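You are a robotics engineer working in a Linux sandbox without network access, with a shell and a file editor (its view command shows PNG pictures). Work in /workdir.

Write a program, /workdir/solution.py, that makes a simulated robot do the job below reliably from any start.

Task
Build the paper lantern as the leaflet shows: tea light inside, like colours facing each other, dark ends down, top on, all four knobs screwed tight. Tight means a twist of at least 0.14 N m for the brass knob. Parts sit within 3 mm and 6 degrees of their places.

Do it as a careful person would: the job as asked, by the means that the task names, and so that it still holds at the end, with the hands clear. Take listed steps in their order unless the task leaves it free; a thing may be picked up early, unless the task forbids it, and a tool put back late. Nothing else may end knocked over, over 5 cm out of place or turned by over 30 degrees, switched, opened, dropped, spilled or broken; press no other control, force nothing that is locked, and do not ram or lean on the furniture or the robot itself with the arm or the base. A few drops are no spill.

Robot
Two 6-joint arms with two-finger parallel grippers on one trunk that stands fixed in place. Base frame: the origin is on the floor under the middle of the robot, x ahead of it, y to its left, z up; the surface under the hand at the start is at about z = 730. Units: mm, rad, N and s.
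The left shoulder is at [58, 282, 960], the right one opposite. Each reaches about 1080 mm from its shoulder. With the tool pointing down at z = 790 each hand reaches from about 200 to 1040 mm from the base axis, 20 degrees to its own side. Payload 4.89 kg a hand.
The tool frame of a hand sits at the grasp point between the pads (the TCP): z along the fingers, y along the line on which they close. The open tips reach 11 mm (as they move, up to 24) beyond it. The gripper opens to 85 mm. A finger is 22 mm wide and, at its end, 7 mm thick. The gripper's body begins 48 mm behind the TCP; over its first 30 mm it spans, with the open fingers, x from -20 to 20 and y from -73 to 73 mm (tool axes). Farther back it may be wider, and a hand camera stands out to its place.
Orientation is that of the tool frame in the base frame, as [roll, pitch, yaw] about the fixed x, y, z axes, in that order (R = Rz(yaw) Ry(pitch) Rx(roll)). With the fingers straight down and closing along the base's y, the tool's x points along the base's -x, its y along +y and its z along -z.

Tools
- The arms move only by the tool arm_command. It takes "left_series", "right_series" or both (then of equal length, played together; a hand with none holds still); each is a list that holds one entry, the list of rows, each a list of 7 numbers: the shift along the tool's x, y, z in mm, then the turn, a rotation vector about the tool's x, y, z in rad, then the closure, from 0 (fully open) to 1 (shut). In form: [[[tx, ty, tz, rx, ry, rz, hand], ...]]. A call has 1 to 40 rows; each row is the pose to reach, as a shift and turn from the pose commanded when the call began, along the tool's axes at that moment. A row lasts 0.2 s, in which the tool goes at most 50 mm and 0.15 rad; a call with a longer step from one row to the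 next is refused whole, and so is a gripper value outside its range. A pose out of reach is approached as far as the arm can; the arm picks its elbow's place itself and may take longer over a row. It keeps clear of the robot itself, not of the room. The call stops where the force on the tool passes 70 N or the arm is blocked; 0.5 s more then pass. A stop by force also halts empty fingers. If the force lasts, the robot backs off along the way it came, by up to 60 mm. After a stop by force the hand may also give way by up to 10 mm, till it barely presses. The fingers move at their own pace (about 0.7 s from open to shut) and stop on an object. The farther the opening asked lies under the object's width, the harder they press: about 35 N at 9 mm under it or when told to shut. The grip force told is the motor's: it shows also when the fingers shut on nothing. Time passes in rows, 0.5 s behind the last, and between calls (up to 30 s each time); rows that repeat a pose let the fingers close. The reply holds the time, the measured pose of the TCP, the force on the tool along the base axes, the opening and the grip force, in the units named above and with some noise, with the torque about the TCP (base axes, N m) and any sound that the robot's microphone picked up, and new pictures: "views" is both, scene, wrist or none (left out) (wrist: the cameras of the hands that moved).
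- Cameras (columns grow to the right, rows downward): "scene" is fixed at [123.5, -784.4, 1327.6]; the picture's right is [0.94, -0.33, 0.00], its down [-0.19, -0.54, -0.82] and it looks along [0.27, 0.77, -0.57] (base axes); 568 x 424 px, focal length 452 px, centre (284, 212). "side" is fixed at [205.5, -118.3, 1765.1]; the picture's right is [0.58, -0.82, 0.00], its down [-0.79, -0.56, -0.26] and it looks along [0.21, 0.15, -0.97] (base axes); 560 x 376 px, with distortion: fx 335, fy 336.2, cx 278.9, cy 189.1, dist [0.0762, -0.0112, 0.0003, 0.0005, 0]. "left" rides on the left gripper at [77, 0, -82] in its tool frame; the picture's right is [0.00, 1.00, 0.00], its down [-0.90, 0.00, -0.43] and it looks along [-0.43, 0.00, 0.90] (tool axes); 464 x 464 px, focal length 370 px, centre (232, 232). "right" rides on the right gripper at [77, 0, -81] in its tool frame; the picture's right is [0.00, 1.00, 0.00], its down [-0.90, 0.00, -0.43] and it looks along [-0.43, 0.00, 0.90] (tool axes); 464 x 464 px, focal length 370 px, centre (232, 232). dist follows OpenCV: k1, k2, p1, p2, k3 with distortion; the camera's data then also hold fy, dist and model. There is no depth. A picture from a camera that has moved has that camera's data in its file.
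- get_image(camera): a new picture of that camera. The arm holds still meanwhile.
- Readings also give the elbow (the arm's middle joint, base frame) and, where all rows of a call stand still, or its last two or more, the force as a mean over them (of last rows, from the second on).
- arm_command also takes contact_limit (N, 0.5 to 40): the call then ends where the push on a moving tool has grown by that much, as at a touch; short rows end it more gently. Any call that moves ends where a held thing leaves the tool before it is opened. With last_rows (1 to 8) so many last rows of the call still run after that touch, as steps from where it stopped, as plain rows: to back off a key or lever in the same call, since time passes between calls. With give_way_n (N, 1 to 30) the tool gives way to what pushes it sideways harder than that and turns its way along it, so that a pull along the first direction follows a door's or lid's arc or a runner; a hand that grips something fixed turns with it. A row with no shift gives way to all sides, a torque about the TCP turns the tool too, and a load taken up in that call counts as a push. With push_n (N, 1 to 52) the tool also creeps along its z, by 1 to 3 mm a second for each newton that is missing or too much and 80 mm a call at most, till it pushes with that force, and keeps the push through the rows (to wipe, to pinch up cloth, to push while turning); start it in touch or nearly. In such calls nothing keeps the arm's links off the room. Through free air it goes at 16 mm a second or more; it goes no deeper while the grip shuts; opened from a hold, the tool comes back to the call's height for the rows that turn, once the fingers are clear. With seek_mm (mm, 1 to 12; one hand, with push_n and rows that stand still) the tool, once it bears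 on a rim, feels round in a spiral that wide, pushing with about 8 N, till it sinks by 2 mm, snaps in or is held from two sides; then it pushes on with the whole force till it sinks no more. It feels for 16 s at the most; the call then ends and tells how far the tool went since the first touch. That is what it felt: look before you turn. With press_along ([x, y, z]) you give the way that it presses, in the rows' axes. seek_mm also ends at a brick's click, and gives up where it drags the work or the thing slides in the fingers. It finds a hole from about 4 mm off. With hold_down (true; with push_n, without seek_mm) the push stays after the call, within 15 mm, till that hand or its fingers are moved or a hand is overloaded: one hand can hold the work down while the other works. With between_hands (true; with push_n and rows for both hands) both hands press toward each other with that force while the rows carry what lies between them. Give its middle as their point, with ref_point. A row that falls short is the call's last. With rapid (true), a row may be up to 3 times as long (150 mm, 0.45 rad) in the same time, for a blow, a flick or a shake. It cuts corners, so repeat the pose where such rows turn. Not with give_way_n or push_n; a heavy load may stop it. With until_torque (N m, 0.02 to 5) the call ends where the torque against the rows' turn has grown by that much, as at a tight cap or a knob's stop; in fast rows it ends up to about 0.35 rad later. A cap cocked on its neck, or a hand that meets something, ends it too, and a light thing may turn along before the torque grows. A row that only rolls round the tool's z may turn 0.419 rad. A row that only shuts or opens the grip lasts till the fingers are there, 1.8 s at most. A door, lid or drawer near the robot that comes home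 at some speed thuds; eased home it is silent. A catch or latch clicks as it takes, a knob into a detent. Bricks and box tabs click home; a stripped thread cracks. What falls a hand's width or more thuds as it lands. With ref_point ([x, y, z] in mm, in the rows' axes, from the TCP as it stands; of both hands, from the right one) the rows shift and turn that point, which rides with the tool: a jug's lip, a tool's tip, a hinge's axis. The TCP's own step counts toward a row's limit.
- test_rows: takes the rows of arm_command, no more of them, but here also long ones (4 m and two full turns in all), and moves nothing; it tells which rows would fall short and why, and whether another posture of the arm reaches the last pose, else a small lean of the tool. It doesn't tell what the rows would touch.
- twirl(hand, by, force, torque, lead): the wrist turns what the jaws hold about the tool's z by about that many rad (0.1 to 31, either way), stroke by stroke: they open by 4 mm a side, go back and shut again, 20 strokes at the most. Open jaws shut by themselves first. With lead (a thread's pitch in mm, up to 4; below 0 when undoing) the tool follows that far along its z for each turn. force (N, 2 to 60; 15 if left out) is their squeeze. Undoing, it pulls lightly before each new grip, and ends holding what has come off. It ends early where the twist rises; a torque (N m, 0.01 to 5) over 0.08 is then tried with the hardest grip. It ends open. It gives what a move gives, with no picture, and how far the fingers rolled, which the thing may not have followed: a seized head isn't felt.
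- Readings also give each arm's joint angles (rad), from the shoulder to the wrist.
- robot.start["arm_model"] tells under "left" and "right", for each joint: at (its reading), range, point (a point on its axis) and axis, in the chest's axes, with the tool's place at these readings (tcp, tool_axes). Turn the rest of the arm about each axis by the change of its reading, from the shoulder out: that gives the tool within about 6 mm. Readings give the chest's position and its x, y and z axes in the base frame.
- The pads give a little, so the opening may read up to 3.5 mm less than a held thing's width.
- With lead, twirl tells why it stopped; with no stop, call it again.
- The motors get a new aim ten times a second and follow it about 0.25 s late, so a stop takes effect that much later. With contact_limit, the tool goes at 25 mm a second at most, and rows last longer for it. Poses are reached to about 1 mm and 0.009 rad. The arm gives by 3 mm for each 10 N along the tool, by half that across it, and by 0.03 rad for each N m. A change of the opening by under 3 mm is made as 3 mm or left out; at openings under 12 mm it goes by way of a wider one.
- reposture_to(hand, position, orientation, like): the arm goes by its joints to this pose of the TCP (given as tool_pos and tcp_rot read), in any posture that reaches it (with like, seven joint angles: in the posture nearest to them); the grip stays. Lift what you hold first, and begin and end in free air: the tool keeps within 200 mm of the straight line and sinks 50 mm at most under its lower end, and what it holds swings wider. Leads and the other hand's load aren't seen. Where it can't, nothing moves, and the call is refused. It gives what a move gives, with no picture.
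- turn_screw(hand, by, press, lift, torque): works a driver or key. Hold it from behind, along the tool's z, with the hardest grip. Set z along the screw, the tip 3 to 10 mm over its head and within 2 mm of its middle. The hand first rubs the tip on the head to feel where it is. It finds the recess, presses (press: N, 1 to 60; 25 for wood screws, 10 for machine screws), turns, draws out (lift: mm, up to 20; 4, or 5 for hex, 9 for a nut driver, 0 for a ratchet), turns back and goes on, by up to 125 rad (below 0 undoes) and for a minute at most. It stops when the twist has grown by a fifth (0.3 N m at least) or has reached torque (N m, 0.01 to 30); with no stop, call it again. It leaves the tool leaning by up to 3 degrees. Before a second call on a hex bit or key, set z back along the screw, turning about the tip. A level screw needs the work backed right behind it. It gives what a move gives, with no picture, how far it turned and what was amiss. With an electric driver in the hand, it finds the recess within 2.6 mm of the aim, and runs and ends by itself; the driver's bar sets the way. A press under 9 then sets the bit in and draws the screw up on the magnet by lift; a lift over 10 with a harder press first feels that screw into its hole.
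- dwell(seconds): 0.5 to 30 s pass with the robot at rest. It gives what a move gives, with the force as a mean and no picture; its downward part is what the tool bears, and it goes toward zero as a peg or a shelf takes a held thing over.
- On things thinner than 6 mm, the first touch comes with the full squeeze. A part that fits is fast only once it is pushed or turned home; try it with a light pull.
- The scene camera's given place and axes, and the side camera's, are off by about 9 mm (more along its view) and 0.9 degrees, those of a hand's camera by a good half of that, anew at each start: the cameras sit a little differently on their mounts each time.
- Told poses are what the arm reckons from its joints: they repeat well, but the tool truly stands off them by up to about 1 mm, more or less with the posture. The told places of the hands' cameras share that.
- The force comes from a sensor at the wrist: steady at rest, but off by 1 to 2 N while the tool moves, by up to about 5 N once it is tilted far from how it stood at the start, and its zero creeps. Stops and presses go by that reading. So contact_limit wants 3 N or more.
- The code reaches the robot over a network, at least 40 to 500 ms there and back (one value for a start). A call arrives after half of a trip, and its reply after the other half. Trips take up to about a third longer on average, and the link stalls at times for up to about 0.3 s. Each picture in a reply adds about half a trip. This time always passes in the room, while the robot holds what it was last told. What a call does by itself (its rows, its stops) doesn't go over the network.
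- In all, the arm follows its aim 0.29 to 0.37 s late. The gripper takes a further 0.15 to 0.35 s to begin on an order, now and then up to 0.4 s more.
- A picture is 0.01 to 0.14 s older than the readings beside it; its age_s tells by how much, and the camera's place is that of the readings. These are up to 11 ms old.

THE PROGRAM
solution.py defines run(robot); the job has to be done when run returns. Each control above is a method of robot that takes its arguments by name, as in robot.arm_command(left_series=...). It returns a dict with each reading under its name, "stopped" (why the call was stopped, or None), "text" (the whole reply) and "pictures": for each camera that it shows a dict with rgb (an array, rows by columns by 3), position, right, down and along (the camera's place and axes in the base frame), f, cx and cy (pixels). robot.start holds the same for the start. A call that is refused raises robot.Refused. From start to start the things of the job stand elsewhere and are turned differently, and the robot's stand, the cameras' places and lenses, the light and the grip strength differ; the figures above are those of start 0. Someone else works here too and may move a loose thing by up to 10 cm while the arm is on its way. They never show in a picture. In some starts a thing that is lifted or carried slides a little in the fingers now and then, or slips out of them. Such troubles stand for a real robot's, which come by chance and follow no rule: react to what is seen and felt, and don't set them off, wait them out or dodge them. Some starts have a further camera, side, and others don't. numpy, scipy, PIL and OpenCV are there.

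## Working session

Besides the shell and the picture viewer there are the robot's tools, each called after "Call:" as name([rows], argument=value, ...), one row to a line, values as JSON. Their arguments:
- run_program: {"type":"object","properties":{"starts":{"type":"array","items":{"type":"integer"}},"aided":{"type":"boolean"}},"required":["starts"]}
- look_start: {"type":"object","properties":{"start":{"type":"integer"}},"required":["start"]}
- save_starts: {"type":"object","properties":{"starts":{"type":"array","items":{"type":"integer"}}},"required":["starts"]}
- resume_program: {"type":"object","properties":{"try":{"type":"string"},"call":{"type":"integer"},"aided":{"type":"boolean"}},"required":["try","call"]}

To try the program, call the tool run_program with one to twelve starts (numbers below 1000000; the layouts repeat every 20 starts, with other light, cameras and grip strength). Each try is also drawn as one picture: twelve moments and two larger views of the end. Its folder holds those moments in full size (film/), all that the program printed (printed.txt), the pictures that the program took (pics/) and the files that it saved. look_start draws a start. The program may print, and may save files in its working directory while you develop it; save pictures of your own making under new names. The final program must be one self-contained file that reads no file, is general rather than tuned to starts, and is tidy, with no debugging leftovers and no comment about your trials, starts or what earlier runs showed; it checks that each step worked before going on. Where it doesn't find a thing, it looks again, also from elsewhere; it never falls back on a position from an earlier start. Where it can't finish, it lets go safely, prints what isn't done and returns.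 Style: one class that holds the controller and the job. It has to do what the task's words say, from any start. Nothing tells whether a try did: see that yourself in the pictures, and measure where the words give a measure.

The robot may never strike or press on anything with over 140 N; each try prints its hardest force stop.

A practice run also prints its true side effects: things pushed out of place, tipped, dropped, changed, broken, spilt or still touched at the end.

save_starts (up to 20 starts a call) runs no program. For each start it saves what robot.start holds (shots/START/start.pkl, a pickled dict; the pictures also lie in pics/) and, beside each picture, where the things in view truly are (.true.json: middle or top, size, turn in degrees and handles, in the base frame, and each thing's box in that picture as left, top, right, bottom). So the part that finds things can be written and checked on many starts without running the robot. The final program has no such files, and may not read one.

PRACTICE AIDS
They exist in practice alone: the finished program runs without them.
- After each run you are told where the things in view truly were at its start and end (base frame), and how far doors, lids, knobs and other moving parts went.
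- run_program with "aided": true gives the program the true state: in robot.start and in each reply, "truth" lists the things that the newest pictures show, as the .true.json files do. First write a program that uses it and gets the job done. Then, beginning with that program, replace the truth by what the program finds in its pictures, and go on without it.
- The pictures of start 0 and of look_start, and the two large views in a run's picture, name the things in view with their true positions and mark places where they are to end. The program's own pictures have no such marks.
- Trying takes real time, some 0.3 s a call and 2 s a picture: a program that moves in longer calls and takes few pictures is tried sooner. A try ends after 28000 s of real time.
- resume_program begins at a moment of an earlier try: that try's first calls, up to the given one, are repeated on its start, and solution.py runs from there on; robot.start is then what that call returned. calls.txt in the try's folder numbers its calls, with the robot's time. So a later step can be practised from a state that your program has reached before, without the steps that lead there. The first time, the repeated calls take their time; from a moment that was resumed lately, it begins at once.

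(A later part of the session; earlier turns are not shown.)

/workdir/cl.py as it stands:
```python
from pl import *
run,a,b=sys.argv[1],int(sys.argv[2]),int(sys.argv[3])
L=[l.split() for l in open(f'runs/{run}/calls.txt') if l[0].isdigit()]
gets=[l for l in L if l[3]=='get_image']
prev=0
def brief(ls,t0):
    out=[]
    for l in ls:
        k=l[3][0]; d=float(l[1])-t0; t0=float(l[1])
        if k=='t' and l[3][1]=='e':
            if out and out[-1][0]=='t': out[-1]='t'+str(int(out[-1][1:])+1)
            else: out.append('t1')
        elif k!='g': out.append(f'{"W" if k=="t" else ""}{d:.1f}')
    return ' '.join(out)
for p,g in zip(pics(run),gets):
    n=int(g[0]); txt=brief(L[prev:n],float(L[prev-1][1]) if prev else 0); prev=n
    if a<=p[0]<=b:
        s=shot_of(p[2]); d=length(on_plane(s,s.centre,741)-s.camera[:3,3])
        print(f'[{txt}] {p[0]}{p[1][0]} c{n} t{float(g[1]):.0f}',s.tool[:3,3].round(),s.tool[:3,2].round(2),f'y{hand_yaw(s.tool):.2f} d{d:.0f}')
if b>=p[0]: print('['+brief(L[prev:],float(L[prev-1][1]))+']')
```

Call:
run_program(starts=[141,142,143,146,147,149,150,152,153,154,155,156])

```text
start 141: the program ran to its end; ended at 1587 s after 498 calls; force stops 0; side effects: none; picture: runs/053_start141/film.png
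truly, at the start (base frame, mm): lantern base middle [435.0, -3.0, 802.0], turned -92.0 degrees; battery tea light middle [431.0, -233.0, 756.0], turned -89.0 degrees; grooved post middle [495.0, -157.0, 793.0], turned -89.0 degrees; grooved post middle [496.0, -207.0, 793.0], turned -89.0 degrees; grooved post middle [497.0, -257.0, 793.0], turned -89.0 degrees; grooved post middle [497.0, -307.0, 793.0], turned -89.0 degrees; orange paper panel middle [379.0, 227.0, 790.0], turned -91.0 degrees; pink paper panel middle [424.0, 226.0, 790.0], turned -91.0 degrees; orange paper panel middle [469.0, 225.0, 790.0], turned -91.0 degrees; pink paper panel middle [514.0, 224.0, 790.0], turned -91.0 degrees; lantern top middle [602.0, 61.0, 753.0], turned -90.0 degrees; brass knob middle [368.0, -159.0, 749.0], turned -89.0 degrees; brass knob middle [389.0, -396.0, 741.0], turned -53.0 degrees; brass knob middle [298.0, -231.0, 741.0], turned 128.0 degrees; brass knob middle [491.0, -396.0, 741.0], turned 92.0 degrees; panel holder middle [447.0, 226.0, 748.0], turned -91.0 degrees
truly, at the end (base frame, mm): lantern base middle [436.0, -3.0, 802.0], turned -92.0 degrees; battery tea light middle [435.0, -3.0, 765.0], turned -91.0 degrees; grooved post middle [488.0, 45.0, 802.0], turned -2.0 degrees; grooved post middle [484.0, -55.0, 802.0], turned -4.0 degrees; grooved post middle [388.0, 49.0, 802.0], turned -2.0 degrees; grooved post middle [384.0, -51.0, 802.0], turned -91.0 degrees; orange paper panel middle [386.0, -1.0, 804.0], turned 87.0 degrees; pink paper panel middle [439.0, 47.0, 804.0], turned 177.0 degrees; orange paper panel middle [487.0, -5.0, 804.0], turned 88.0 degrees; pink paper panel middle [434.0, -52.0, 804.0], turned 178.0 degrees; lantern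 top middle [436.0, -3.0, 880.0], turned -92.0 degrees; brass knob middle [488.0, 45.0, 876.0], turned -118.0 degrees; brass knob middle [388.0, 48.0, 876.0], turned -90.0 degrees; brass knob middle [484.0, -55.0, 876.0], turned 92.0 degrees; brass knob middle [384.0, -51.0, 876.0], turned 55.0 degrees; orange t-shirt middle [650.0, 603.0, 766.0], its own corners (two of the hem, then the upper outer ends) [[655.0, 524.0, 735.0], [647.0, 596.0, 735.0], [749.0, 653.0, 735.0], [574.0, 548.0, 735.0]], the middle of its top edge [673.0, 687.0, 739.0], 21% lying open
The lantern is built.

start 142: the program ran to its end; ended at 1569 s after 496 calls; force stops 0; side effects: none; picture: runs/053_start142/film.png
truly, at the start (base frame, mm): lantern base middle [428.0, -4.0, 802.0], turned -105.0 degrees; battery tea light middle [437.0, -230.0, 756.0], turned -90.0 degrees; grooved post middle [502.0, -155.0, 793.0], turned -90.0 degrees; grooved post middle [502.0, -205.0, 793.0], turned -90.0 degrees; grooved post middle [502.0, -255.0, 793.0], turned -90.0 degrees; grooved post middle [502.0, -305.0, 793.0], turned -90.0 degrees; orange paper panel middle [376.0, 270.0, 790.0], turned -98.0 degrees; pink paper panel middle [420.0, 264.0, 790.0], turned -98.0 degrees; orange paper panel middle [465.0, 257.0, 790.0], turned -98.0 degrees; pink paper panel middle [509.0, 251.0, 790.0], turned -98.0 degrees; lantern top middle [617.0, 79.0, 753.0], turned -96.0 degrees; brass knob middle [375.0, -155.0, 749.0], turned -90.0 degrees; brass knob middle [304.0, -273.0, 741.0], turned 97.0 degrees; brass knob middle [576.0, -240.0, 741.0], turned 60.0 degrees; brass knob middle [357.0, -383.0, 741.0], turned -13.0 degrees; panel holder middle [443.0, 261.0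, 748.0], turned -98.0 degrees
truly, at the end (base frame, mm): lantern base middle [428.0, -3.0, 802.0], turned -105.0 degrees; battery tea light middle [427.0, -3.0, 765.0], turned -105.0 degrees; grooved post middle [490.0, 32.0, 802.0], turned 165.0 degrees; grooved post middle [463.0, -65.0, 802.0], turned 164.0 degrees; grooved post middle [393.0, 59.0, 802.0], turned -15.0 degrees; grooved post middle [367.0, -39.0, 802.0], turned -105.0 degrees; orange paper panel middle [381.0, 9.0, 804.0], turned 75.0 degrees; pink paper panel middle [416.0, -52.0, 804.0], turned 165.0 degrees; orange paper panel middle [476.0, -15.0, 804.0], turned 75.0 degrees; pink paper panel middle [442.0, 45.0, 804.0], turned 165.0 degrees; lantern top middle [428.0, -3.0, 880.0], turned 75.0 degrees; brass knob middle [489.0, 32.0, 876.0], turned -132.0 degrees; brass knob middle [393.0, 58.0, 876.0], turned 52.0 degrees; brass knob middle [463.0, -64.0, 876.0], turned 14.0 degrees; brass knob middle [367.0, -39.0, 876.0], turned -61.0 degrees; panel holder middle [443.0, 260.0, 748.0], turned -98.0 degrees
The lantern is built.

start 143: the program ran to its end; ended at 1688 s after 534 calls; force stops 0; side effects: none; picture: runs/053_start143/film.png
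truly, at the start (base frame, mm): lantern base middle [469.0, -65.0, 802.0], turned -101.0 degrees; battery tea light middle [487.0, -330.0, 756.0], turned -90.0 degrees; grooved post middle [552.0, -255.0, 793.0], turned -90.0 degrees; grooved post middle [552.0, -305.0, 793.0], turned -90.0 degrees; grooved post middle [552.0, -355.0, 793.0], turned -90.0 degrees; grooved post middle [552.0, -405.0, 793.0], turned -90.0 degrees; orange paper panel middle [420.0, 165.0, 790.0], turned -106.0 degrees; pink paper panel middle [463.0, 152.0, 790.0], turned -106.0 degrees; orange paper panel middle [507.0, 140.0, 790.0], turned -106.0 degrees; pink paper panel middle [550.0, 128.0, 790.0], turned -106.0 degrees; lantern top middle [665.0, -29.0, 753.0], turned -88.0 degrees; brass knob middle [425.0, -255.0, 749.0], turned -90.0 degrees; brass knob middle [638.0, -359.0, 741.0], turned 2.0 degrees; brass knob middle [352.0, -454.0, 741.0], turned -54.0 degrees; brass knob middle [419.0, -513.0, 741.0], turned 166.0 degrees; panel holder middle [485.0, 146.0, 748.0], turned -106.0 degrees
truly, at the end (base frame, mm): lantern base middle [468.0, -65.0, 802.0], turned -101.0 degrees; battery tea light middle [468.0, -64.0, 765.0], turned -101.0 degrees; grooved post middle [527.0, -25.0, 802.0], turned -11.0 degrees; grooved post middle [508.0, -123.0, 802.0], turned -11.0 degrees; grooved post middle [429.0, -6.0, 802.0], turned -11.0 degrees; grooved post middle [410.0, -104.0, 802.0], turned -101.0 degrees; orange paper panel middle [419.0, -55.0, 804.0], turned 79.0 degrees; pink paper panel middle [460.0, -113.0, 804.0], turned 169.0 degrees; orange paper panel middle [518.0, -74.0, 804.0], turned 79.0 degrees; pink paper panel middle [478.0, -16.0, 804.0], turned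 170.0 degrees; lantern top middle [469.0, -65.0, 880.0], turned -101.0 degrees; brass knob middle [527.0, -25.0, 876.0], turned -134.0 degrees; brass knob middle [410.0, -104.0, 876.0], turned -31.0 degrees; brass knob middle [508.0, -123.0, 876.0], turned -96.0 degrees; brass knob middle [429.0, -6.0, 876.0], turned 128.0 degrees; post holder middle [490.0, -330.0, 749.0], turned -90.0 degrees
the knob is no longer where it was; trying again
The lantern is built.

start 146: the program ran to its end; ended at 1721 s after 596 calls; force stops 0; side effects: none; picture: runs/053_start146/film.png
truly, at the start (base frame, mm): lantern base middle [383.0, -64.0, 802.0], turned -96.0 degrees; battery tea light middle [387.0, -330.0, 756.0], turned -90.0 degrees; grooved post middle [452.0, -255.0, 793.0], turned -90.0 degrees; grooved post middle [452.0, -305.0, 793.0], turned -90.0 degrees; grooved post middle [452.0, -355.0, 793.0], turned -90.0 degrees; grooved post middle [452.0, -405.0, 793.0], turned -90.0 degrees; orange paper panel middle [335.0, 167.0, 790.0], turned -114.0 degrees; pink paper panel middle [376.0, 149.0, 790.0], turned -114.0 degrees; orange paper panel middle [417.0, 131.0, 790.0], turned -114.0 degrees; pink paper panel middle [459.0, 112.0, 790.0], turned -114.0 degrees; lantern top middle [562.0, -44.0, 753.0], turned -91.0 degrees; brass knob middle [325.0, -255.0, 749.0], turned -90.0 degrees; brass knob middle [594.0, -307.0, 741.0], turned 156.0 degrees; brass knob middle [424.0, -487.0, 741.0], turned -42.0 degrees; brass knob middle [250.0, -387.0, 741.0], turned -27.0 degrees; post holder middle [390.0, -330.0, 749.0], turned -90.0 degrees
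truly, at the end (base frame, mm): lantern base middle [383.0, -64.0, 802.0], turned -95.0 degrees; battery tea light middle [383.0, -64.0, 765.0], turned -96.0 degrees; grooved post middle [438.0, -19.0, 802.0], turned 175.0 degrees; grooved post middle [428.0, -118.0, 802.0], turned -6.0 degrees; grooved post middle [338.0, -10.0, 802.0], turned 174.0 degrees; grooved post middle [329.0, -109.0, 802.0], turned -95.0 degrees; orange paper panel middle [334.0, -59.0, 804.0], turned 84.0 degrees; pink paper panel middle [379.0, -113.0, 804.0], turned 175.0 degrees; orange paper panel middle [433.0, -69.0, 804.0], turned 84.0 degrees; pink paper panel middle [389.0, -15.0, 804.0], turned 174.0 degrees; lantern top middle [383.0, -64.0, 880.0], turned 84.0 degrees; brass knob middle [437.0, -19.0, 876.0], turned -122.0 degrees; brass knob middle [428.0, -119.0, 876.0], turned 117.0 degrees; brass knob middle [328.0, -109.0, 876.0], turned -82.0 degrees; brass knob middle [338.0, -10.0, 876.0], turned 100.0 degrees; orange t-shirt middle [600.0, 503.0, 766.0], its own corners (two of the hem, then the upper outer ends) [[605.0, 424.0, 735.0], [597.0, 496.0, 735.0], [699.0, 553.0, 735.0], [524.0, 448.0, 735.0]], the middle of its top edge [623.0, 587.0, 739.0], 21% lying open
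The lantern is built.

start 147: the program ran to its end; ended at 1846 s after 513 calls; force stops 0; side effects: none; picture: runs/053_start147/film.png
truly, at the start (base frame, mm): lantern base middle [519.0, 1.0, 802.0], turned -60.0 degrees; battery tea light middle [537.0, -230.0, 756.0], turned -90.0 degrees; grooved post middle [602.0, -155.0, 793.0], turned -90.0 degrees; grooved post middle [602.0, -205.0, 793.0], turned -90.0 degrees; grooved post middle [602.0, -255.0, 793.0], turned -90.0 degrees; grooved post middle [602.0, -305.0, 793.0], turned -90.0 degrees; orange paper panel middle [467.0, 216.0, 790.0], turned -72.0 degrees; pink paper panel middle [510.0, 230.0, 790.0], turned -72.0 degrees; orange paper panel middle [553.0, 244.0, 790.0], turned -72.0 degrees; pink paper panel middle [596.0, 258.0, 790.0], turned -72.0 degrees; lantern top middle [700.0, 50.0, 753.0], turned -90.0 degrees; brass knob middle [475.0, -155.0, 749.0], turned -90.0 degrees; brass knob middle [445.0, -381.0, 741.0], turned -163.0 degrees; brass knob middle [389.0, -253.0, 741.0], turned 96.0 degrees; brass knob middle [770.0, -211.0, 741.0], turned 29.0 degrees; panel holder middle [531.0, 237.0, 748.0], turned -72.0 degrees
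truly, at the end (base frame, mm): lantern base middle [518.0, 0.0, 802.0], turned -60.0 degrees; battery tea light middle [518.0, 1.0, 765.0], turned -150.0 degrees; grooved post middle [537.0, 68.0, 802.0], turned -58.0 degrees; grooved post middle [587.0, -18.0, 802.0], turned -61.0 degrees; grooved post middle [451.0, 19.0, 802.0], turned -61.0 degrees; grooved post middle [500.0, -68.0, 802.0], turned -150.0 degrees; orange paper panel middle [562.0, 26.0, 804.0], turned -60.0 degrees; pink paper panel middle [494.0, 43.0, 804.0], turned 30.0 degrees; orange paper panel middle [476.0, -25.0, 804.0], turned -60.0 degrees; pink paper panel middle [543.0, -43.0, 804.0], turned 30.0 degrees; lantern top middle [518.0, 0.0, 880.0], turned 119.0 degrees; brass knob middle [537.0, 68.0, 876.0], turned 166.0 degrees; brass knob middle [500.0, -68.0, 876.0], turned 102.0 degrees; brass knob middle [586.0, -19.0, 876.0], turned 10.0 degrees; brass knob middle [450.0, 19.0, 876.0], turned -57.0 degrees; panel holder middle [531.0, 237.0, 748.0], turned -72.0 degrees
the top is no longer where it was; trying again
the knob doesn't come tight; trying again
The lantern is built.

start 149: the program ran to its end; ended at 1586 s after 499 calls; force stops 0; side effects: none; picture: runs/053_start149/film.png
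truly, at the start (base frame, mm): lantern base middle [422.0, 15.0, 802.0], turned -101.0 degrees; battery tea light middle [437.0, -230.0, 756.0], turned -90.0 degrees; grooved post middle [502.0, -155.0, 793.0], turned -90.0 degrees; grooved post middle [502.0, -205.0, 793.0], turned -90.0 degrees; grooved post middle [502.0, -255.0, 793.0], turned -90.0 degrees; grooved post middle [502.0, -305.0, 793.0], turned -90.0 degrees; orange paper panel middle [373.0, 228.0, 790.0], turned -81.0 degrees; pink paper panel middle [418.0, 235.0, 790.0], turned -81.0 degrees; orange paper panel middle [462.0, 242.0, 790.0], turned -81.0 degrees; pink paper panel middle [507.0, 249.0, 790.0], turned -81.0 degrees; lantern top middle [589.0, 68.0, 753.0], turned -90.0 degrees; brass knob middle [375.0, -155.0, 749.0], turned -90.0 degrees; brass knob middle [586.0, -224.0, 741.0], turned -22.0 degrees; brass knob middle [534.0, -314.0, 749.0], turned -90.0 degrees; brass knob middle [287.0, -215.0, 741.0], turned -20.0 degrees; post holder middle [440.0, -230.0, 749.0], turned -90.0 degrees
truly, at the end (base frame, mm): lantern base middle [422.0, 14.0, 802.0], turned -102.0 degrees; battery tea light middle [422.0, 14.0, 765.0], turned -104.0 degrees; grooved post middle [481.0, 53.0, 802.0], turned -11.0 degrees; grooved post middle [461.0, -45.0, 802.0], turned -11.0 degrees; grooved post middle [383.0, 73.0, 802.0], turned -10.0 degrees; grooved post middle [363.0, -24.0, 802.0], turned -102.0 degrees; orange paper panel middle [471.0, 4.0, 804.0], turned -102.0 degrees; pink paper panel middle [433.0, 63.0, 804.0], turned -13.0 degrees; orange paper panel middle [374.0, 25.0, 804.0], turned -102.0 degrees; pink paper panel middle [412.0, -35.0, 804.0], turned -12.0 degrees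; lantern top middle [422.0, 15.0, 880.0], turned 78.0 degrees; brass knob middle [481.0, 53.0, 876.0], turned -129.0 degrees; brass knob middle [383.0, 73.0, 876.0], turned -64.0 degrees; brass knob middle [363.0, -25.0, 876.0], turned -131.0 degrees; brass knob middle [461.0, -45.0, 876.0], turned -61.0 degrees; orange t-shirt middle [651.0, 603.0, 766.0], its own corners (two of the hem, then the upper outer ends) [[655.0, 524.0, 735.0], [647.0, 596.0, 735.0], [749.0, 652.0, 735.0], [574.0, 548.0, 735.0]], the middle of its top edge [674.0, 687.0, 739.0], 21% lying open
the tea light is no longer where it was; trying again
The lantern is built.

start 150: the program ran to its end; ended at 2391 s after 822 calls; force stops 0; side effects: none; picture: runs/053_start150/film.png
truly, at the start (base frame, mm): lantern base middle [482.0, -7.0, 802.0], turned -91.0 degrees; battery tea light middle [487.0, -280.0, 756.0], turned -90.0 degrees; grooved post middle [552.0, -205.0, 793.0], turned -90.0 degrees; grooved post middle [552.0, -255.0, 793.0], turned -90.0 degrees; grooved post middle [552.0, -305.0, 793.0], turned -90.0 degrees; grooved post middle [552.0, -355.0, 793.0], turned -90.0 degrees; orange paper panel middle [419.0, 205.0, 790.0], turned -106.0 degrees; pink paper panel middle [462.0, 192.0, 790.0], turned -106.0 degrees; orange paper panel middle [505.0, 180.0, 790.0], turned -106.0 degrees; pink paper panel middle [549.0, 167.0, 790.0], turned -106.0 degrees; lantern top middle [642.0, 10.0, 753.0], turned -92.0 degrees; brass knob middle [425.0, -205.0, 749.0], turned -90.0 degrees; brass knob middle [403.0, -432.0, 741.0], turned -106.0 degrees; brass knob middle [348.0, -295.0, 741.0], turned -121.0 degrees; brass knob middle [703.0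, -251.0, 741.0], turned -177.0 degrees; panel holder middle [484.0, 186.0, 748.0], turned -106.0 degrees
truly, at the end (base frame, mm): lantern base middle [483.0, -7.0, 802.0], turned -92.0 degrees; battery tea light middle [483.0, -7.0, 765.0], turned -101.0 degrees; grooved post middle [535.0, 41.0, 802.0], turned 178.0 degrees; grooved post middle [532.0, -58.0, 802.0], turned 178.0 degrees; grooved post middle [436.0, 45.0, 802.0], turned 179.0 degrees; grooved post middle [432.0, -55.0, 802.0], turned -92.0 degrees; orange paper panel middle [435.0, -6.0, 804.0], turned 88.0 degrees; pink paper panel middle [483.0, -56.0, 804.0], turned 178.0 degrees; orange paper panel middle [533.0, -9.0, 804.0], turned 89.0 degrees; pink paper panel middle [486.0, 43.0, 804.0], turned 178.0 degrees; lantern top middle [484.0, -8.0, 880.0], turned 88.0 degrees; brass knob middle [535.0, 41.0, 876.0], turned -122.0 degrees; brass knob middle [435.0, 44.0, 876.0], turned -139.0 degrees; brass knob middle [432.0, -56.0, 876.0], turned 34.0 degrees; brass knob middle [532.0, -59.0, 876.0], turned 152.0 degrees; post holder middle [490.0, -280.0, 749.0], turned -90.0 degrees
the knob slipped out of the fingers; trying again
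the knob slipped out of the fingers; trying again
the knob slipped out of the fingers; trying again
the arm was stopped on its way; trying again
the arm was stopped on its way; trying again
the arm was stopped on its way; trying again
The lantern is built.

start 152: the program ran to its end; ended at 1852 s after 617 calls; force stops 0; side effects: none; picture: runs/053_start152/film.png
truly, at the start (base frame, mm): lantern base middle [529.0, -9.0, 802.0], turned -99.0 degrees; battery tea light middle [537.0, -230.0, 756.0], turned -90.0 degrees; grooved post middle [602.0, -155.0, 793.0], turned -90.0 degrees; grooved post middle [602.0, -205.0, 793.0], turned -90.0 degrees; grooved post middle [602.0, -255.0, 793.0], turned -90.0 degrees; grooved post middle [602.0, -305.0, 793.0], turned -90.0 degrees; orange paper panel middle [479.0, 273.0, 790.0], turned -105.0 degrees; pink paper panel middle [523.0, 262.0, 790.0], turned -105.0 degrees; orange paper panel middle [566.0, 250.0, 790.0], turned -105.0 degrees; pink paper panel middle [610.0, 238.0, 790.0], turned -105.0 degrees; lantern top middle [714.0, 61.0, 753.0], turned -96.0 degrees; brass knob middle [475.0, -155.0, 749.0], turned -90.0 degrees; brass knob middle [696.0, -242.0, 741.0], turned 176.0 degrees; brass knob middle [391.0, -304.0, 741.0], turned -65.0 degrees; brass knob middle [392.0, -236.0, 741.0], turned 20.0 degrees; panel holder middle [545.0, 256.0, 748.0], turned -105.0 degrees
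truly, at the end (base frame, mm): lantern base middle [539.0, -11.0, 802.0], turned -99.0 degrees; battery tea light middle [538.0, -11.0, 765.0], turned -99.0 degrees; grooved post middle [596.0, 31.0, 802.0], turned -10.0 degrees; grooved post middle [580.0, -68.0, 802.0], turned 171.0 degrees; grooved post middle [498.0, 47.0, 802.0], turned 170.0 degrees; grooved post middle [482.0, -52.0, 802.0], turned -99.0 degrees; orange paper panel middle [490.0, -3.0, 804.0], turned 81.0 degrees; pink paper panel middle [532.0, -60.0, 804.0], turned 171.0 degrees; orange paper panel middle [587.0, -18.0, 804.0], turned 81.0 degrees; pink paper panel middle [547.0, 39.0, 804.0], turned 171.0 degrees; lantern top middle [539.0, -11.0, 880.0], turned 80.0 degrees; brass knob middle [596.0, 31.0, 876.0], turned -133.0 degrees; brass knob middle [498.0, 46.0, 876.0], turned 119.0 degrees; brass knob middle [482.0, -52.0, 876.0], turned -100.0 degrees; brass knob middle [581.0, -68.0, 876.0], turned -15.0 degrees; panel holder middle [544.0, 256.0, 748.0], turned -105.0 degrees
the panel slipped out of the fingers; trying again
the panel slipped out of the fingers; trying again
the seat isn't in view; trying again
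The lantern is built.

start 153: the program ran to its end; ended at 1660 s after 497 calls; force stops 0; side effects: none; picture: runs/053_start153/film.png
truly, at the start (base frame, mm): lantern base middle [573.0, 49.0, 802.0], turned -97.0 degrees; battery tea light middle [587.0, -180.0, 756.0], turned -90.0 degrees; grooved post middle [652.0, -105.0, 793.0], turned -90.0 degrees; grooved post middle [652.0, -155.0, 793.0], turned -90.0 degrees; grooved post middle [652.0, -205.0, 793.0], turned -90.0 degrees; grooved post middle [652.0, -255.0, 793.0], turned -90.0 degrees; orange paper panel middle [527.0, 300.0, 790.0], turned -94.0 degrees; pink paper panel middle [572.0, 297.0, 790.0], turned -94.0 degrees; orange paper panel middle [616.0, 294.0, 790.0], turned -94.0 degrees; pink paper panel middle [661.0, 291.0, 790.0], turned -94.0 degrees; lantern top middle [756.0, 102.0, 753.0], turned -92.0 degrees; brass knob middle [525.0, -105.0, 749.0], turned -90.0 degrees; brass knob middle [442.0, -265.0, 741.0], turned 167.0 degrees; brass knob middle [456.0, -180.0, 741.0], turned -62.0 degrees; brass knob middle [562.0, -243.0, 749.0], turned -172.0 degrees; panel holder middle [594.0, 296.0, 748.0], turned -94.0 degrees
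truly, at the end (base frame, mm): lantern base middle [573.0, 49.0, 802.0], turned -98.0 degrees; battery tea light middle [573.0, 49.0, 765.0], turned -98.0 degrees; grooved post middle [630.0, 92.0, 802.0], turned 173.0 degrees; grooved post middle [616.0, -8.0, 802.0], turned 174.0 degrees; grooved post middle [531.0, 105.0, 802.0], turned 172.0 degrees; grooved post middle [517.0, 6.0, 802.0], turned -99.0 degrees; orange paper panel middle [524.0, 55.0, 804.0], turned 82.0 degrees; pink paper panel middle [580.0, 98.0, 804.0], turned 172.0 degrees; orange paper panel middle [624.0, 42.0, 804.0], turned 82.0 degrees; pink paper panel middle [567.0, -2.0, 804.0], turned 172.0 degrees; lantern top middle [573.0, 48.0, 880.0], turned 82.0 degrees; brass knob middle [630.0, 92.0, 876.0], turned -125.0 degrees; brass knob middle [517.0, 6.0, 876.0], turned 126.0 degrees; brass knob middle [616.0, -8.0, 876.0], turned -102.0 degrees; brass knob middle [530.0, 105.0, 876.0], turned 159.0 degrees; panel holder middle [594.0, 296.0, 748.0], turned -94.0 degrees
the top is no longer where it was; trying again
The lantern is built.

start 154: the program ran to its end; ended at 1586 s after 483 calls; force stops 0; side effects: none; picture: runs/053_start154/film.png
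truly, at the start (base frame, mm): lantern base middle [477.0, 81.0, 802.0], turned -70.0 degrees; battery tea light middle [480.0, -175.0, 756.0], turned -93.0 degrees; grooved post middle [549.0, -103.0, 793.0], turned -93.0 degrees; grooved post middle [547.0, -153.0, 793.0], turned -93.0 degrees; grooved post middle [544.0, -203.0, 793.0], turned -93.0 degrees; grooved post middle [541.0, -253.0, 793.0], turned -93.0 degrees; orange paper panel middle [422.0, 323.0, 790.0], turned -94.0 degrees; pink paper panel middle [467.0, 319.0, 790.0], turned -94.0 degrees; orange paper panel middle [512.0, 316.0, 790.0], turned -94.0 degrees; pink paper panel middle [557.0, 313.0, 790.0], turned -94.0 degrees; lantern top middle [670.0, 104.0, 753.0], turned -75.0 degrees; brass knob middle [422.0, -96.0, 749.0], turned -93.0 degrees; brass knob middle [653.0, -182.0, 741.0], turned -158.0 degrees; brass knob middle [622.0, -267.0, 741.0], turned 53.0 degrees; brass knob middle [422.0, -321.0, 741.0], turned -106.0 degrees; post holder middle [483.0, -175.0, 749.0], turned -93.0 degrees
truly, at the end (base frame, mm): lantern base middle [477.0, 82.0, 802.0], turned -70.0 degrees; battery tea light middle [476.0, 82.0, 765.0], turned -74.0 degrees; grooved post middle [507.0, 146.0, 802.0], turned -161.0 degrees; grooved post middle [541.0, 52.0, 802.0], turned -160.0 degrees; grooved post middle [413.0, 112.0, 802.0], turned -160.0 degrees; grooved post middle [447.0, 19.0, 802.0], turned -70.0 degrees; orange paper panel middle [430.0, 65.0, 804.0], turned 110.0 degrees; pink paper panel middle [460.0, 130.0, 804.0], turned -160.0 degrees; orange paper panel middle [523.0, 99.0, 804.0], turned 110.0 degrees; pink paper panel middle [494.0, 35.0, 804.0], turned -160.0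 degrees; lantern top middle [477.0, 82.0, 880.0], turned -70.0 degrees; brass knob middle [507.0, 146.0, 876.0], turned -108.0 degrees; brass knob middle [541.0, 52.0, 876.0], turned -171.0 degrees; brass knob middle [413.0, 112.0, 876.0], turned 46.0 degrees; brass knob middle [447.0, 18.0, 876.0], turned -121.0 degrees; panel holder middle [489.0, 318.0, 748.0], turned -94.0 degrees
The lantern is built.

start 155: the program ran to its end; ended at 1699 s after 585 calls; force stops 0; side effects: none; picture: runs/053_start155/film.png
truly, at the start (base frame, mm): lantern base middle [414.0, 61.0, 802.0], turned -96.0 degrees; battery tea light middle [437.0, -180.0, 756.0], turned -90.0 degrees; grooved post middle [502.0, -105.0, 793.0], turned -90.0 degrees; grooved post middle [502.0, -155.0, 793.0], turned -90.0 degrees; grooved post middle [502.0, -205.0, 793.0], turned -90.0 degrees; grooved post middle [502.0, -255.0, 793.0], turned -90.0 degrees; orange paper panel middle [375.0, 308.0, 790.0], turned -85.0 degrees; pink paper panel middle [420.0, 312.0, 790.0], turned -85.0 degrees; orange paper panel middle [464.0, 316.0, 790.0], turned -85.0 degrees; pink paper panel middle [509.0, 320.0, 790.0], turned -85.0 degrees; lantern top middle [590.0, 124.0, 753.0], turned -80.0 degrees; brass knob middle [375.0, -105.0, 749.0], turned -90.0 degrees; brass knob middle [281.0, -166.0, 741.0], turned 122.0 degrees; brass knob middle [379.0, -279.0, 749.0], turned -146.0 degrees; brass knob middle [278.0, -313.0, 741.0], turned 125.0 degrees; panel holder middle [442.0, 314.0, 748.0], turned -85.0 degrees
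truly, at the end (base frame, mm): lantern base middle [413.0, 61.0, 802.0], turned -96.0 degrees; battery tea light middle [413.0, 60.0, 765.0], turned -96.0 degrees; grooved post middle [469.0, 105.0, 802.0], turned 174.0 degrees; grooved post middle [457.0, 6.0, 802.0], turned 174.0 degrees; grooved post middle [369.0, 116.0, 802.0], turned -6.0 degrees; grooved post middle [359.0, 16.0, 802.0], turned -97.0 degrees; orange paper panel middle [463.0, 55.0, 804.0], turned -97.0 degrees; pink paper panel middle [420.0, 110.0, 804.0], turned -6.0 degrees; orange paper panel middle [365.0, 65.0, 804.0], turned -96.0 degrees; pink paper panel middle [408.0, 11.0, 804.0], turned -6.0 degrees; lantern top middle [414.0, 61.0, 880.0], turned -96.0 degrees; brass knob middle [468.0, 105.0, 876.0], turned -128.0 degrees; brass knob middle [458.0, 6.0, 876.0], turned 80.0 degrees; brass knob middle [369.0, 116.0, 876.0], turned -112.0 degrees; brass knob middle [358.0, 16.0, 876.0], turned 86.0 degrees; panel holder middle [443.0, 314.0, 748.0], turned -85.0 degrees
the top is no longer where it was; trying again
The lantern is built.

start 156: the program ran to its end; ended at 1970 s after 496 calls; force stops 0; side effects: none; picture: runs/053_start156/film.png
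truly, at the start (base frame, mm): lantern base middle [362.0, 138.0, 802.0], turned -95.0 degrees; battery tea light middle [387.0, -130.0, 756.0], turned -90.0 degrees; grooved post middle [452.0, -55.0, 793.0], turned -90.0 degrees; grooved post middle [452.0, -105.0, 793.0], turned -90.0 degrees; grooved post middle [452.0, -155.0, 793.0], turned -90.0 degrees; grooved post middle [452.0, -205.0, 793.0], turned -90.0 degrees; orange paper panel middle [327.0, 328.0, 790.0], turned -73.0 degrees; pink paper panel middle [371.0, 341.0, 790.0], turned -73.0 degrees; orange paper panel middle [414.0, 354.0, 790.0], turned -73.0 degrees; pink paper panel middle [457.0, 367.0, 790.0], turned -73.0 degrees; lantern top middle [550.0, 150.0, 753.0], turned -90.0 degrees; brass knob middle [325.0, -55.0, 749.0], turned -90.0 degrees; brass knob middle [530.0, -176.0, 741.0], turned -74.0 degrees; brass knob middle [543.0, -116.0, 741.0], turned -145.0 degrees; brass knob middle [379.0, -301.0, 741.0], turned 58.0 degrees; lantern leaflet middle [753.0, 95.0, 863.0], turned -93.0 degrees
truly, at the end (base frame, mm): lantern base middle [362.0, 138.0, 802.0], turned -96.0 degrees; battery tea light middle [361.0, 138.0, 765.0], turned -96.0 degrees; grooved post middle [417.0, 183.0, 802.0], turned -6.0 degrees; grooved post middle [406.0, 84.0, 802.0], turned -5.0 degrees; grooved post middle [317.0, 193.0, 802.0], turned -5.0 degrees; grooved post middle [307.0, 94.0, 802.0], turned -96.0 degrees; orange paper panel middle [411.0, 133.0, 804.0], turned -96.0 degrees; pink paper panel middle [368.0, 188.0, 804.0], turned -6.0 degrees; orange paper panel middle [313.0, 143.0, 804.0], turned -96.0 degrees; pink paper panel middle [357.0, 89.0, 804.0], turned -6.0 degrees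; lantern top middle [362.0, 139.0, 880.0], turned -96.0 degrees; brass knob middle [416.0, 183.0, 876.0], turned -122.0 degrees; brass knob middle [317.0, 193.0, 876.0], turned -118.0 degrees; brass knob middle [406.0, 83.0, 876.0], turned 173.0 degrees; brass knob middle [307.0, 93.0, 876.0], turned 22.0 degrees; panel holder middle [393.0, 348.0, 748.0], turned -73.0 degrees
The lantern is built.
```

```bash
cd /workdir; echo 147; python cl.py 053_start147 395 900 | cut -c1-260; echo 156; python cl.py 053_start156 370 900 | grep W | cut -c1-200
```

```text
147
[t1 3.1] 397r c349 t690 [ 475. -155.  810.] [-0.  0. -1.] y0.26 d166
[1.4 3.0 0.9 2.0 2.4 4.2] 404r c356 t704 [549.  49. 936.] [-0.  0. -1.] y-1.04 d306
[1.7 6.9 W28.5 W61.0 W69.4 W15.4 1.8 2.1 t1 2.4] 418r c367 t894 [543.  60. 943.] [-0.  0. -1.] y-1.04 d314
[t1 3.6] 421r c370 t898 [547.  72. 943.] [ 0.  0. -1.] y0.26 d314
[t1 3.2] 424r c373 t902 [ 423. -253.  946.] [-0.43  0.   -0.9 ] y-0.00 d312
[t1 3.0] 427r c376 t905 [ 402. -253.  792.] [ 0.  0. -1.] y-0.00 d147
[t1 4.8] 430r c379 t910 [ 383. -264.  793.] [ 0.  0. -1.] y-2.10 d147
[t7 4.0] 439r c388 t916 [ 386. -250.  793.] [ 0.22 -0.19 -0.96] y-0.70 d146
[t1 2.8] 443r c391 t920 [ 388. -253.  801.] [-0. -0. -1.] y-0.00 d157
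[1.3 3.0 1.0 1.9 2.4 3.8] 450r c398 t934 [600. -37. 935.] [-0.  0. -1.] y-1.04 d305
[1.6 6.5 W27.9 W61.0 W69.5 W11.9 1.9 2.1 t1 2.0] 464r c409 t1118 [593. -26. 943.] [-0.01  0.   -1.  ] y-1.05 d314
[t1 3.6] 467r c412 t1123 [598. -14. 943.] [-0.  0. -1.] y0.25 d314
[t1 3.2] 470r c415 t1127 [ 804. -210.  947.] [-0.43  0.   -0.9 ] y0.00 d312
[t1 3.0] 473r c418 t1130 [ 782. -212.  793.] [ 0.  0. -1.] y-0.00 d147
[t1 4.8] 476r c421 t1136 [ 763. -222.  793.] [-0. -0. -1.] y-2.10 d148
[t3 4.0] 481r c426 t1140 [ 767. -209.  794.] [ 0.23 -0.19 -0.96] y-0.70 d147
[t1 2.8] 484r c429 t1145 [ 770. -212.  802.] [-0.  0. -1.] y0.00 d158
[1.3 3.0 1.0 1.8 2.4 4.2] 492r c436 t1158 [464.  -2. 935.] [ 0. -0. -1.] y-1.04 d305
[1.7 6.8 W27.9 W60.6 W68.8 W12.3 1.8 2.2 t1 2.4] 505r c447 t1343 [456.  11. 943.] [-0. -0. -1.] y-1.04 d314
[t1 3.7] 508r c450 t1347 [462.  22. 943.] [ 0. -0. -1.] y0.25 d315
[t1 3.6] 511r c453 t1352 [ 479. -381.  945.] [-0.43  0.   -0.9 ] y-0.00 d311
[t1 3.0] 514r c456 t1355 [ 456. -381.  792.] [-0.    0.01 -1.  ] y-0.00 d147
[t1 4.8] 517r c459 t1361 [ 438. -392.  792.] [ 0.  0. -1.] y-2.10 d147
[t7 4.0] 526r c468 t1366 [ 442. -379.  793.] [ 0.23 -0.19 -0.95] y-0.70 d146
[t1 2.9] 529r c471 t1370 [ 445. -381.  801.] [-0.  0. -1.] y-0.00 d157
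[1.3 3.0 1.0 2.0 2.3 3.9] 536r c478 t1384 [512. -89. 936.] [ 0.  0. -1.] y-1.04 d306
[1.8 1.7 6.8 W28.2 W61.4 W69.1 W31.8 W58.8 W54.4 W35.1 W34.2 W28.8 1.8 2.7 t1 3.8] 558r c495 t1805 [506. -76. 943.] [-0. -0. -1.] y-1.05 d314
[t1 3.6] 561r c498 t1809 [511. -64. 943.] [-0.  0. -1.] y0.25 d314
[4.7 1.0 3.0 1.0 1.7 W11.7 1.8 2.2 t1 2.0] 572r c509 t1838 [505. -77. 943.] [-0.  0. -1.] y-1.06 d314
[t1 3.6] 575r c512 t1842 [509. -66. 943.] [ 0.  0. -1.] y0.24 d314
[4.0]
156
[1.6 6.2 W28.7 W61.9 W69.0 W12.1 1.7 2.1 t1 1.9] 403r c354 t823 [428. 182. 943.] [-0. -0. -1.] y-0.10 d314
[1.5 6.5 W29.0 W63.6 W69.0 W70.9 W56.0 W60.8 W14.8 1.5 2.1 t1 5.5] 456r c401 t1250 [419.  83. 943.] [-0.  0. -1.] y-0.09 d314
[1.5 6.1 W28.6 W62.1 W67.7 W43.6 W82.2 W63.5 W58.0 W15.1 1.7 2.1 t1 2.7] 509r c449 t1734 [329. 191. 943.] [ 0.  0. -1.] y-0.10 d314
[1.6 2.0 6.1 W28.6 W61.3 W68.3 W15.0 1.7 2.1 t1 2.7] 554r c492 t1961 [318.  93. 943.] [ 0.  0. -1.] y-0.10 d315
```

```bash
cd /workdir && python cl.py 053_start150 365 1200 | cut -c1-170 | awk '{print}' | sed 's/  */ /g' | head -130
```

```text
[t1 3.8] 365l c315 t730 [493. -11. 961.] [-0. -0.01 -1. ] y-0.30 d334
[4.9 t1 3.4] 369r c319 t739 [ 459. -205. 948.] [-0.43 -0. -0.9 ] y-0.00 d314
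[t1 3.3] 372r c322 t744 [ 437. -204. 802.] [-0. 0. -1.] y-0.00 d158
[t1 5.1] 375r c325 t750 [ 419. -215. 803.] [-0. 0. -1.] y-2.10 d159
[t7 4.6] 385r c334 t758 [ 422. -203. 803.] [ 0.22 -0.19 -0.96] y-0.70 d159
[t1 3.4] 388r c337 t764 [ 426. -205. 811.] [ 0. -0. -1.] y-0.00 d168
[1.7 3.3 1.3 2.0 2.8 4.0] 395r c344 t780 [560. 41. 936.] [-0. -0. -1.] y-0.02 d306
[2.2 5.7 1.7 2.2] 401r c349 t792 [560. 40. 936.] [ 0. 0. -1.] y-0.03 d307
[2.1 5.9 1.6 1.5 5.6 1.6 1.5 2.6 5.6 1.7 1.4 6.7 W29.4 W64.3 W78.5 W15.9 1.9 2.4 t1 4.3] 425r c370 t1027 [545. 40. 944.] [-0. 0. -1.] y-0.03 d315
[t1 3.9] 428r c373 t1032 [538. 50. 944.] [-0. -0. -1.] y1.27 d315
[t1 3.9] 431r c376 t1037 [ 383. -295. 947.] [-0.43 0. -0.9 ] y-0.00 d313
[t1 3.3] 434r c379 t1042 [ 361. -296. 793.] [-0. -0. -1.] y-0.00 d148
[t1 5.0] 437r c382 t1048 [ 342. -307. 794.] [-0. -0. -1.] y-2.10 d149
[t7 4.3] 447r c391 t1055 [ 345. -294. 795.] [ 0.23 -0.19 -0.96] y-0.70 d148
[t1 3.1] 450r c394 t1060 [ 348. -295. 803.] [ 0. -0. -1.] y-0.01 d158
[1.7 3.2 1.3 2.0 2.5 2.0 2.1 t1 4.0] 460r c404 t1080 [ 261. -296. 1010.] [ 0. -0. -1.] y0.00 d389
[t1 5.1] 463r c407 t1086 [ 391. -221. 1011.] [ 0. 0. -1.] y-2.10 d389
[t7 4.3] 472r c416 t1094 [ 225. -193. 974.] [ 0.23 -0.19 -0.95] y-0.70 d393
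[t2 5.9] 476r c420 t1101 [ 468. -500. 1057.] [-0.15 0.26 -0.95] y2.10 d505
[t1 6.2] 480r c423 t1118 [ 357. -290. 792.] [ 0. -0. -1.] y-0.00 d147
[t1 5.1] 483r c426 t1124 [ 339. -300. 792.] [-0. 0. -1.] y-2.10 d147
[t7 4.3] 492r c435 t1133 [ 342. -287. 794.] [ 0.22 -0.19 -0.96] y-0.70 d146
[t1 3.5] 495r c438 t1138 [ 343. -246. 791.] [ 0.05 -0.66 -0.75] y-1.48 d152
[1.6 3.3 1.3 2.4 2.6 t1 5.4 6.1 2.2 2.4 t1 4.9] 509r c451 t1172 [ 277. -127. 1011.] [ 0. -0. -1.] y-0.00 d389
[t1 5.1] 512r c454 t1178 [ 407. -52. 1010.] [-0. -0. -1.] y-2.10 d389
[t7 6.4] 521r c463 t1188 [ 242. -230. 973.] [ 0.23 0.19 -0.96] y0.70 d390
[t1 3.8] 524r c466 t1193 [241. -24. 973.] [ 0.23 -0.19 -0.95] y-0.70 d391
[t1 3.9] 527r c469 t1212 [ 376. -126. 793.] [-0. -0. -1.] y-0.00 d148
[t1 5.1] 530r c472 t1218 [ 364. -130. 794.] [ 0.05 0.29 -0.96] y1.40 d146
[t1 7.0] 533r c475 t1226 [ 366. -139. 794.] [ 0. -0. -1.] y-1.40 d149
[t1 4.7] 536r c478 t1233 [ 364. -127. 803.] [-0. -0. -1.] y-0.00 d159
[1.6 3.2 1.3 2.4 2.7 2.1 t1 3.5] 546r c487 t1251 [543. -58. 945.] [ 0. 0. -1.] y-0.03 d316
[t1 3.9] 549r c490 t1256 [536. -47. 944.] [ 0. -0. -1.] y1.27 d315
[t1 3.9] 552r c493 t1261 [ 310. -114. 1010.] [-0. -0. -1.] y-0.00 d388
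[t1 5.0] 555r c496 t1267 [ 440. -188. 1011.] [ 0. -0. -1.] y2.10 d389
[t4 4.2] 561r c502 t1274 [ 274. -217. 973.] [ 0.23 0.19 -0.95] y0.70 d391
[t1 3.8] 564r c505 t1278 [275. -11. 974.] [ 0.23 -0.2 -0.95] y-0.70 d393
[t1 3.0] 567r c508 t1292 [ 349. -114. 929.] [-0. 0. -1.] y-0.00 d299
[t1 5.1] 570r c511 t1298 [ 421. -155. 929.] [-0. -0. -1.] y2.10 d299
[t4 6.2] 577r c517 t1307 [322. -50. 907.] [ 0.23 -0.19 -0.95] y-0.70 d301
[t1 4.2] 580r c520 t1312 [ 322. -177. 906.] [ 0.23 0.19 -0.96] y0.70 d300
[t1 4.1] 583r c523 t1327 [ 737. -251. 947.] [-0.43 -0. -0.9 ] y0.00 d313
[t1 3.2] 586r c526 t1331 [ 716. -252. 793.] [-0. -0. -1.] y0.00 d148
[t1 5.1] 589r c529 t1337 [ 698. -262. 794.] [ 0. 0. -1.] y-2.10 d149
[t3 4.3] 594r c534 t1343 [ 700. -250. 795.] [ 0.22 -0.19 -0.96] y-0.70 d149
[t1 3.0] 597r c537 t1348 [ 704. -252. 803.] [-0. -0. -1.] y-0.00 d159
[1.7 3.2 1.3 2.1 2.7 3.5] 604r c544 t1363 [557. -58. 937.] [-0. -0. -1.] y-0.03 d307
[2.1 6.8 W29.3 W65.9 W72.4 W12.4 2.1 2.4 t1 2.2] 618r c555 t1560 [543. -59. 944.] [-0. 0. -1.] y-0.03 d315
[t1 3.8] 621r c558 t1564 [536. -48. 944.] [-0. -0. -1.] y1.27 d315
[t1 3.9] 624r c561 t1570 [ 438. -432. 948.] [-0.43 -0. -0.9 ] y-0.00 d313
[t1 3.2] 627r c564 t1574 [ 416. -432. 794.] [ 0. -0. -1.] y-0.00 d149
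[t1 5.1] 630r c567 t1580 [ 397. -443. 794.] [ 0. -0. -1.] y-2.10 d148
[t7 4.2] 639r c576 t1588 [ 400. -430. 795.] [ 0.22 -0.19 -0.96] y-0.70 d149
[t1 3.2] 642r c579 t1593 [ 404. -432. 803.] [-0. -0. -1.] y0.00 d159
[1.6 3.2 1.3 2.3 2.6 4.9] 649r c586 t1609 [461. 42. 938.] [ 0. 0. -1.] y-0.03 d308
[2.2 6.8 W29.4 W64.0 W70.3 W12.4 2.4 2.5 t1 2.7] 662r c597 t1803 [446. 44. 944.] [-0. -0. -1.] y-0.03 d315
[t1 3.8] 665r c600 t1807 [439. 54. 944.] [ 0. -0. -1.] y1.27 d315
[t1 4.0] 668r c603 t1813 [ 484. -303. 948.] [-0.43 -0. -0.9 ] y-0.00 d313
[t1 3.2] 671r c606 t1817 [ 463. -303. 802.] [-0. -0. -1.] y-0.00 d158
[t1 5.1] 674r c609 t1823 [ 444. -314. 802.] [ 0. 0. -1.] y-2.10 d158
[t7 4.4] 683r c618 t1831 [ 447. -301. 803.] [ 0.22 -0.19 -0.95] y-0.70 d159
[t1 2.6] 686r c621 t1836 [ 466. -297. 813.] [-0.24 -0.11 -0.96] y-0.94 d173
[1.6 3.2 1.3 2.2 2.7 t2 4.4 t1 4.5] 697r c632 t1858 [ 303. -172. 1011.] [ 0. -0. -1.] y-0.00 d389
[t1 5.1] 700r c635 t1864 [ 434. -97. 1011.] [-0. -0. -1.] y-2.10 d389
[t7 6.3] 709r c644 t1874 [ 267. -275. 972.] [ 0.23 0.19 -0.95] y0.70 d390
[t1 3.9] 713r c647 t1879 [267. -69. 973.] [ 0.22 -0.19 -0.96] y-0.70 d391
[t1 3.1] 716r c650 t1893 [ 342. -172. 929.] [ 0. -0. -1.] y-0.00 d299
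[t1 5.0] 719r c653 t1899 [ 414. -130. 929.] [-0. -0. -1.] y-2.10 d299
[t7 4.2] 728r c662 t1907 [ 314. -108. 907.] [ 0.23 -0.19 -0.95] y-0.71 d302
[t1 4.3] 731r c665 t1912 [ 315. -235. 907.] [ 0.23 0.19 -0.96] y0.70 d301
[t1 3.5] 734r c668 t1926 [ 348. -236. 1087.] [-0.43 0. -0.9 ] y-0.00 d453
[t1 3.3] 737r c671 t1930 [ 450. -198. 947.] [-0.43 0. -0.9 ] y-0.00 d313
[t1 3.3] 740r c674 t1934 [ 427. -198. 802.] [ 0. -0. -1.] y-0.00 d157
[t1 5.1] 743r c677 t1940 [ 409. -209. 802.] [-0. -0. -1.] y-2.10 d157
[t7 4.6] 752r c686 t1949 [ 412. -196. 803.] [ 0.22 -0.19 -0.96] y-0.70 d159
[t1 3.5] 755r c689 t1954 [ 430. -210. 809.] [-0.24 0.18 -0.95] y-0.67 d171
[1.5 3.3 1.3 2.2 2.8 t1 3.7 6.0 2.2 2.5 t1 3.3] 769r c702 t1985 [ 278. -126. 1011.] [-0. 0. -1.] y0.00 d389
[t1 5.0] 772r c705 t1991 [ 408. -52. 1010.] [-0.01 -0.01 -1. ] y-2.10 d389
[t7 6.4] 781r c714 t2001 [ 242. -229. 973.] [ 0.23 0.18 -0.96] y0.69 d389
[t1 3.9] 784r c717 t2006 [242. -23. 973.] [ 0.23 -0.19 -0.95] y-0.70 d392
[t1 3.9] 787r c720 t2024 [ 376. -124. 793.] [-0. -0. -1.] y-0.00 d148
[t1 5.2] 790r c723 t2030 [ 364. -128. 793.] [ 0.05 0.29 -0.96] y1.40 d146
[t1 7.2] 793r c726 t2038 [ 365. -137. 793.] [ 0. -0. -1.] y-1.40 d148
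[t1 4.8] 796r c729 t2045 [ 404. -147. 789.] [-0.59 0.33 -0.74] y-0.52 d168
[1.5 3.3 1.2 2.3 2.7 t2 5.5 6.1 2.2 2.5 t1 3.3] 810r c743 t2078 [ 488. 322. 1011.] [-0. -0. -1.] y0.00 d389
[t2 5.3] 815r c747 t2085 [ 619. 249. 1010.] [-0.01 -0. -1. ] y2.09 d388
[t7 4.3] 824r c756 t2093 [452. 220. 973.] [ 0.22 0.19 -0.96] y0.70 d390
[t4 3.0] 830r c762 t2098 [547. 166. 973.] [ 0.05 0.29 -0.96] y1.40 d390
[t8 4.9] 840r c772 t2114 [571. 323. 794.] [ 0.29 0. -0.96] y0.00 d148
[t2 3.8] 844r c776 t2119 [575. 320. 794.] [ 0.05 0.29 -0.96] y1.40 d147
[t2 6.3] 848r c780 t2127 [581. 290. 782.] [-0.07 0.43 -0.9 ] y-1.40 d148
[t1 4.2] 851r c783 t2133 [575. 323. 803.] [-0. -0. -1.] y-0.00 d159
[1.7 3.3 1.3 2.3 2.6 1.9 1.3 1.3 4.0] 861r c793 t2153 [459. -57. 937.] [ 0.01 -0. -1. ] y-0.03 d308
[2.1 2.0 6.9 W30.1 W64.3 W70.5 W12.3 2.1 2.5 t1 2.4] 874r c805 t2349 [443. -56. 945.] [ 0. -0. -1.] y-0.03 d316
[t1 3.9] 877r c808 t2354 [436. -46. 944.] [ 0. 0. -1.] y1.26 d316
[t1 3.8] 880r c811 t2359 [ 404. -280. 991.] [-0. -0. -1.] y0.00 d367
[t1 5.1] 883r c814 t2365 [ 534. -206. 990.] [ 0. -0. -1.] y-2.11 d367
[7.2 t1 3.8] 887l c818 t2377 [397. 185. 990.] [ 0. -0. -1.] y-0.00 d367
[t1 5.0] 891l c821 t2383 [527. 259. 990.] [-0. -0. -1.] y-2.10 d367
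[7.7]
```

```bash
cd /workdir && sed -n 386,402p runs/053_start156/calls.txt; sed -n 482,496p runs/053_start147/calls.txt; python - <<'E'
import glob,re
for f in sorted(glob.glob('/workdir/runs/0[45][0-9]_start1*/calls.txt')):
    L=[l.split() for l in open(f) if l[0].isdigit()]
    runs=[];c=0
    for l in L:
        if l[3]=='twirl': c+=1
        elif c: runs.append(c); c=0
    if runs and (max(runs)>4 or len(runs)>4): print(f[14:26],runs)
E
```

```text
386 868.7 s arm_command
387 868.8 s get_image
388 870.3 s arm_command
389 876.8 s arm_command
390 905.8 s twirl
391 969.4 s twirl
392 1038.4 s twirl
393 1109.3 s twirl
394 1165.3 s twirl
395 1226.1 s twirl
396 1240.9 s twirl
397 1242.4 s arm_command
398 1244.5 s arm_command
399 1244.5 s test_rows
400 1250.0 s arm_command
401 1250.1 s get_image
402 1250.2 s test_rows
482 1422.5 s twirl
483 1483.9 s twirl
484 1553.0 s twirl
485 1584.8 s twirl
486 1643.6 s twirl
487 1698.0 s twirl
488 1733.1 s twirl
489 1767.3 s twirl
490 1796.1 s twirl
491 1797.9 s arm_command
492 1800.6 s arm_command
493 1800.8 s test_rows
494 1804.6 s arm_command
495 1804.8 s get_image
496 1805.0 s test_rows
048_start112 [5, 5, 4, 4]
050_start122 [5, 4, 8, 4]
052_start133 [4, 4, 4, 1, 3]
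052_start134 [5, 4, 4, 4]
052_start151 [6, 4, 4, 5]
053_start147 [4, 4, 4, 9, 1]
053_start156 [4, 7, 8, 4]
```

```bash
cd /workdir && cp solution.py keep_solution.py && cat > solution.py <<'E'
import numpy as np
def run(robot):
    def show(r, tag):
        print(tag, r.get("stopped"), '| rolled', r.get("fingers rolled"), 'z', r["right_tool_pos"], 'F', r["right_contact_force"], 'T', r["right_torque"], 'w', r["right_grip_width"])
    show(robot.start, 'start')
    for k in range(6):
        r = robot.twirl(hand="right", by=31, lead=0.8, torque=0.2); show(r, k)
        if k < 2: print('   ', ' ; '.join(l for l in r["text"].split("\n") if not l.startswith(("left", "right_", "chest"))))
        if "rose to the torque" in (r["stopped"] or "") and abs(r["fingers rolled"]) < 1: break
    robot.get_image(camera="right")
E
```

```text
(no output)
```

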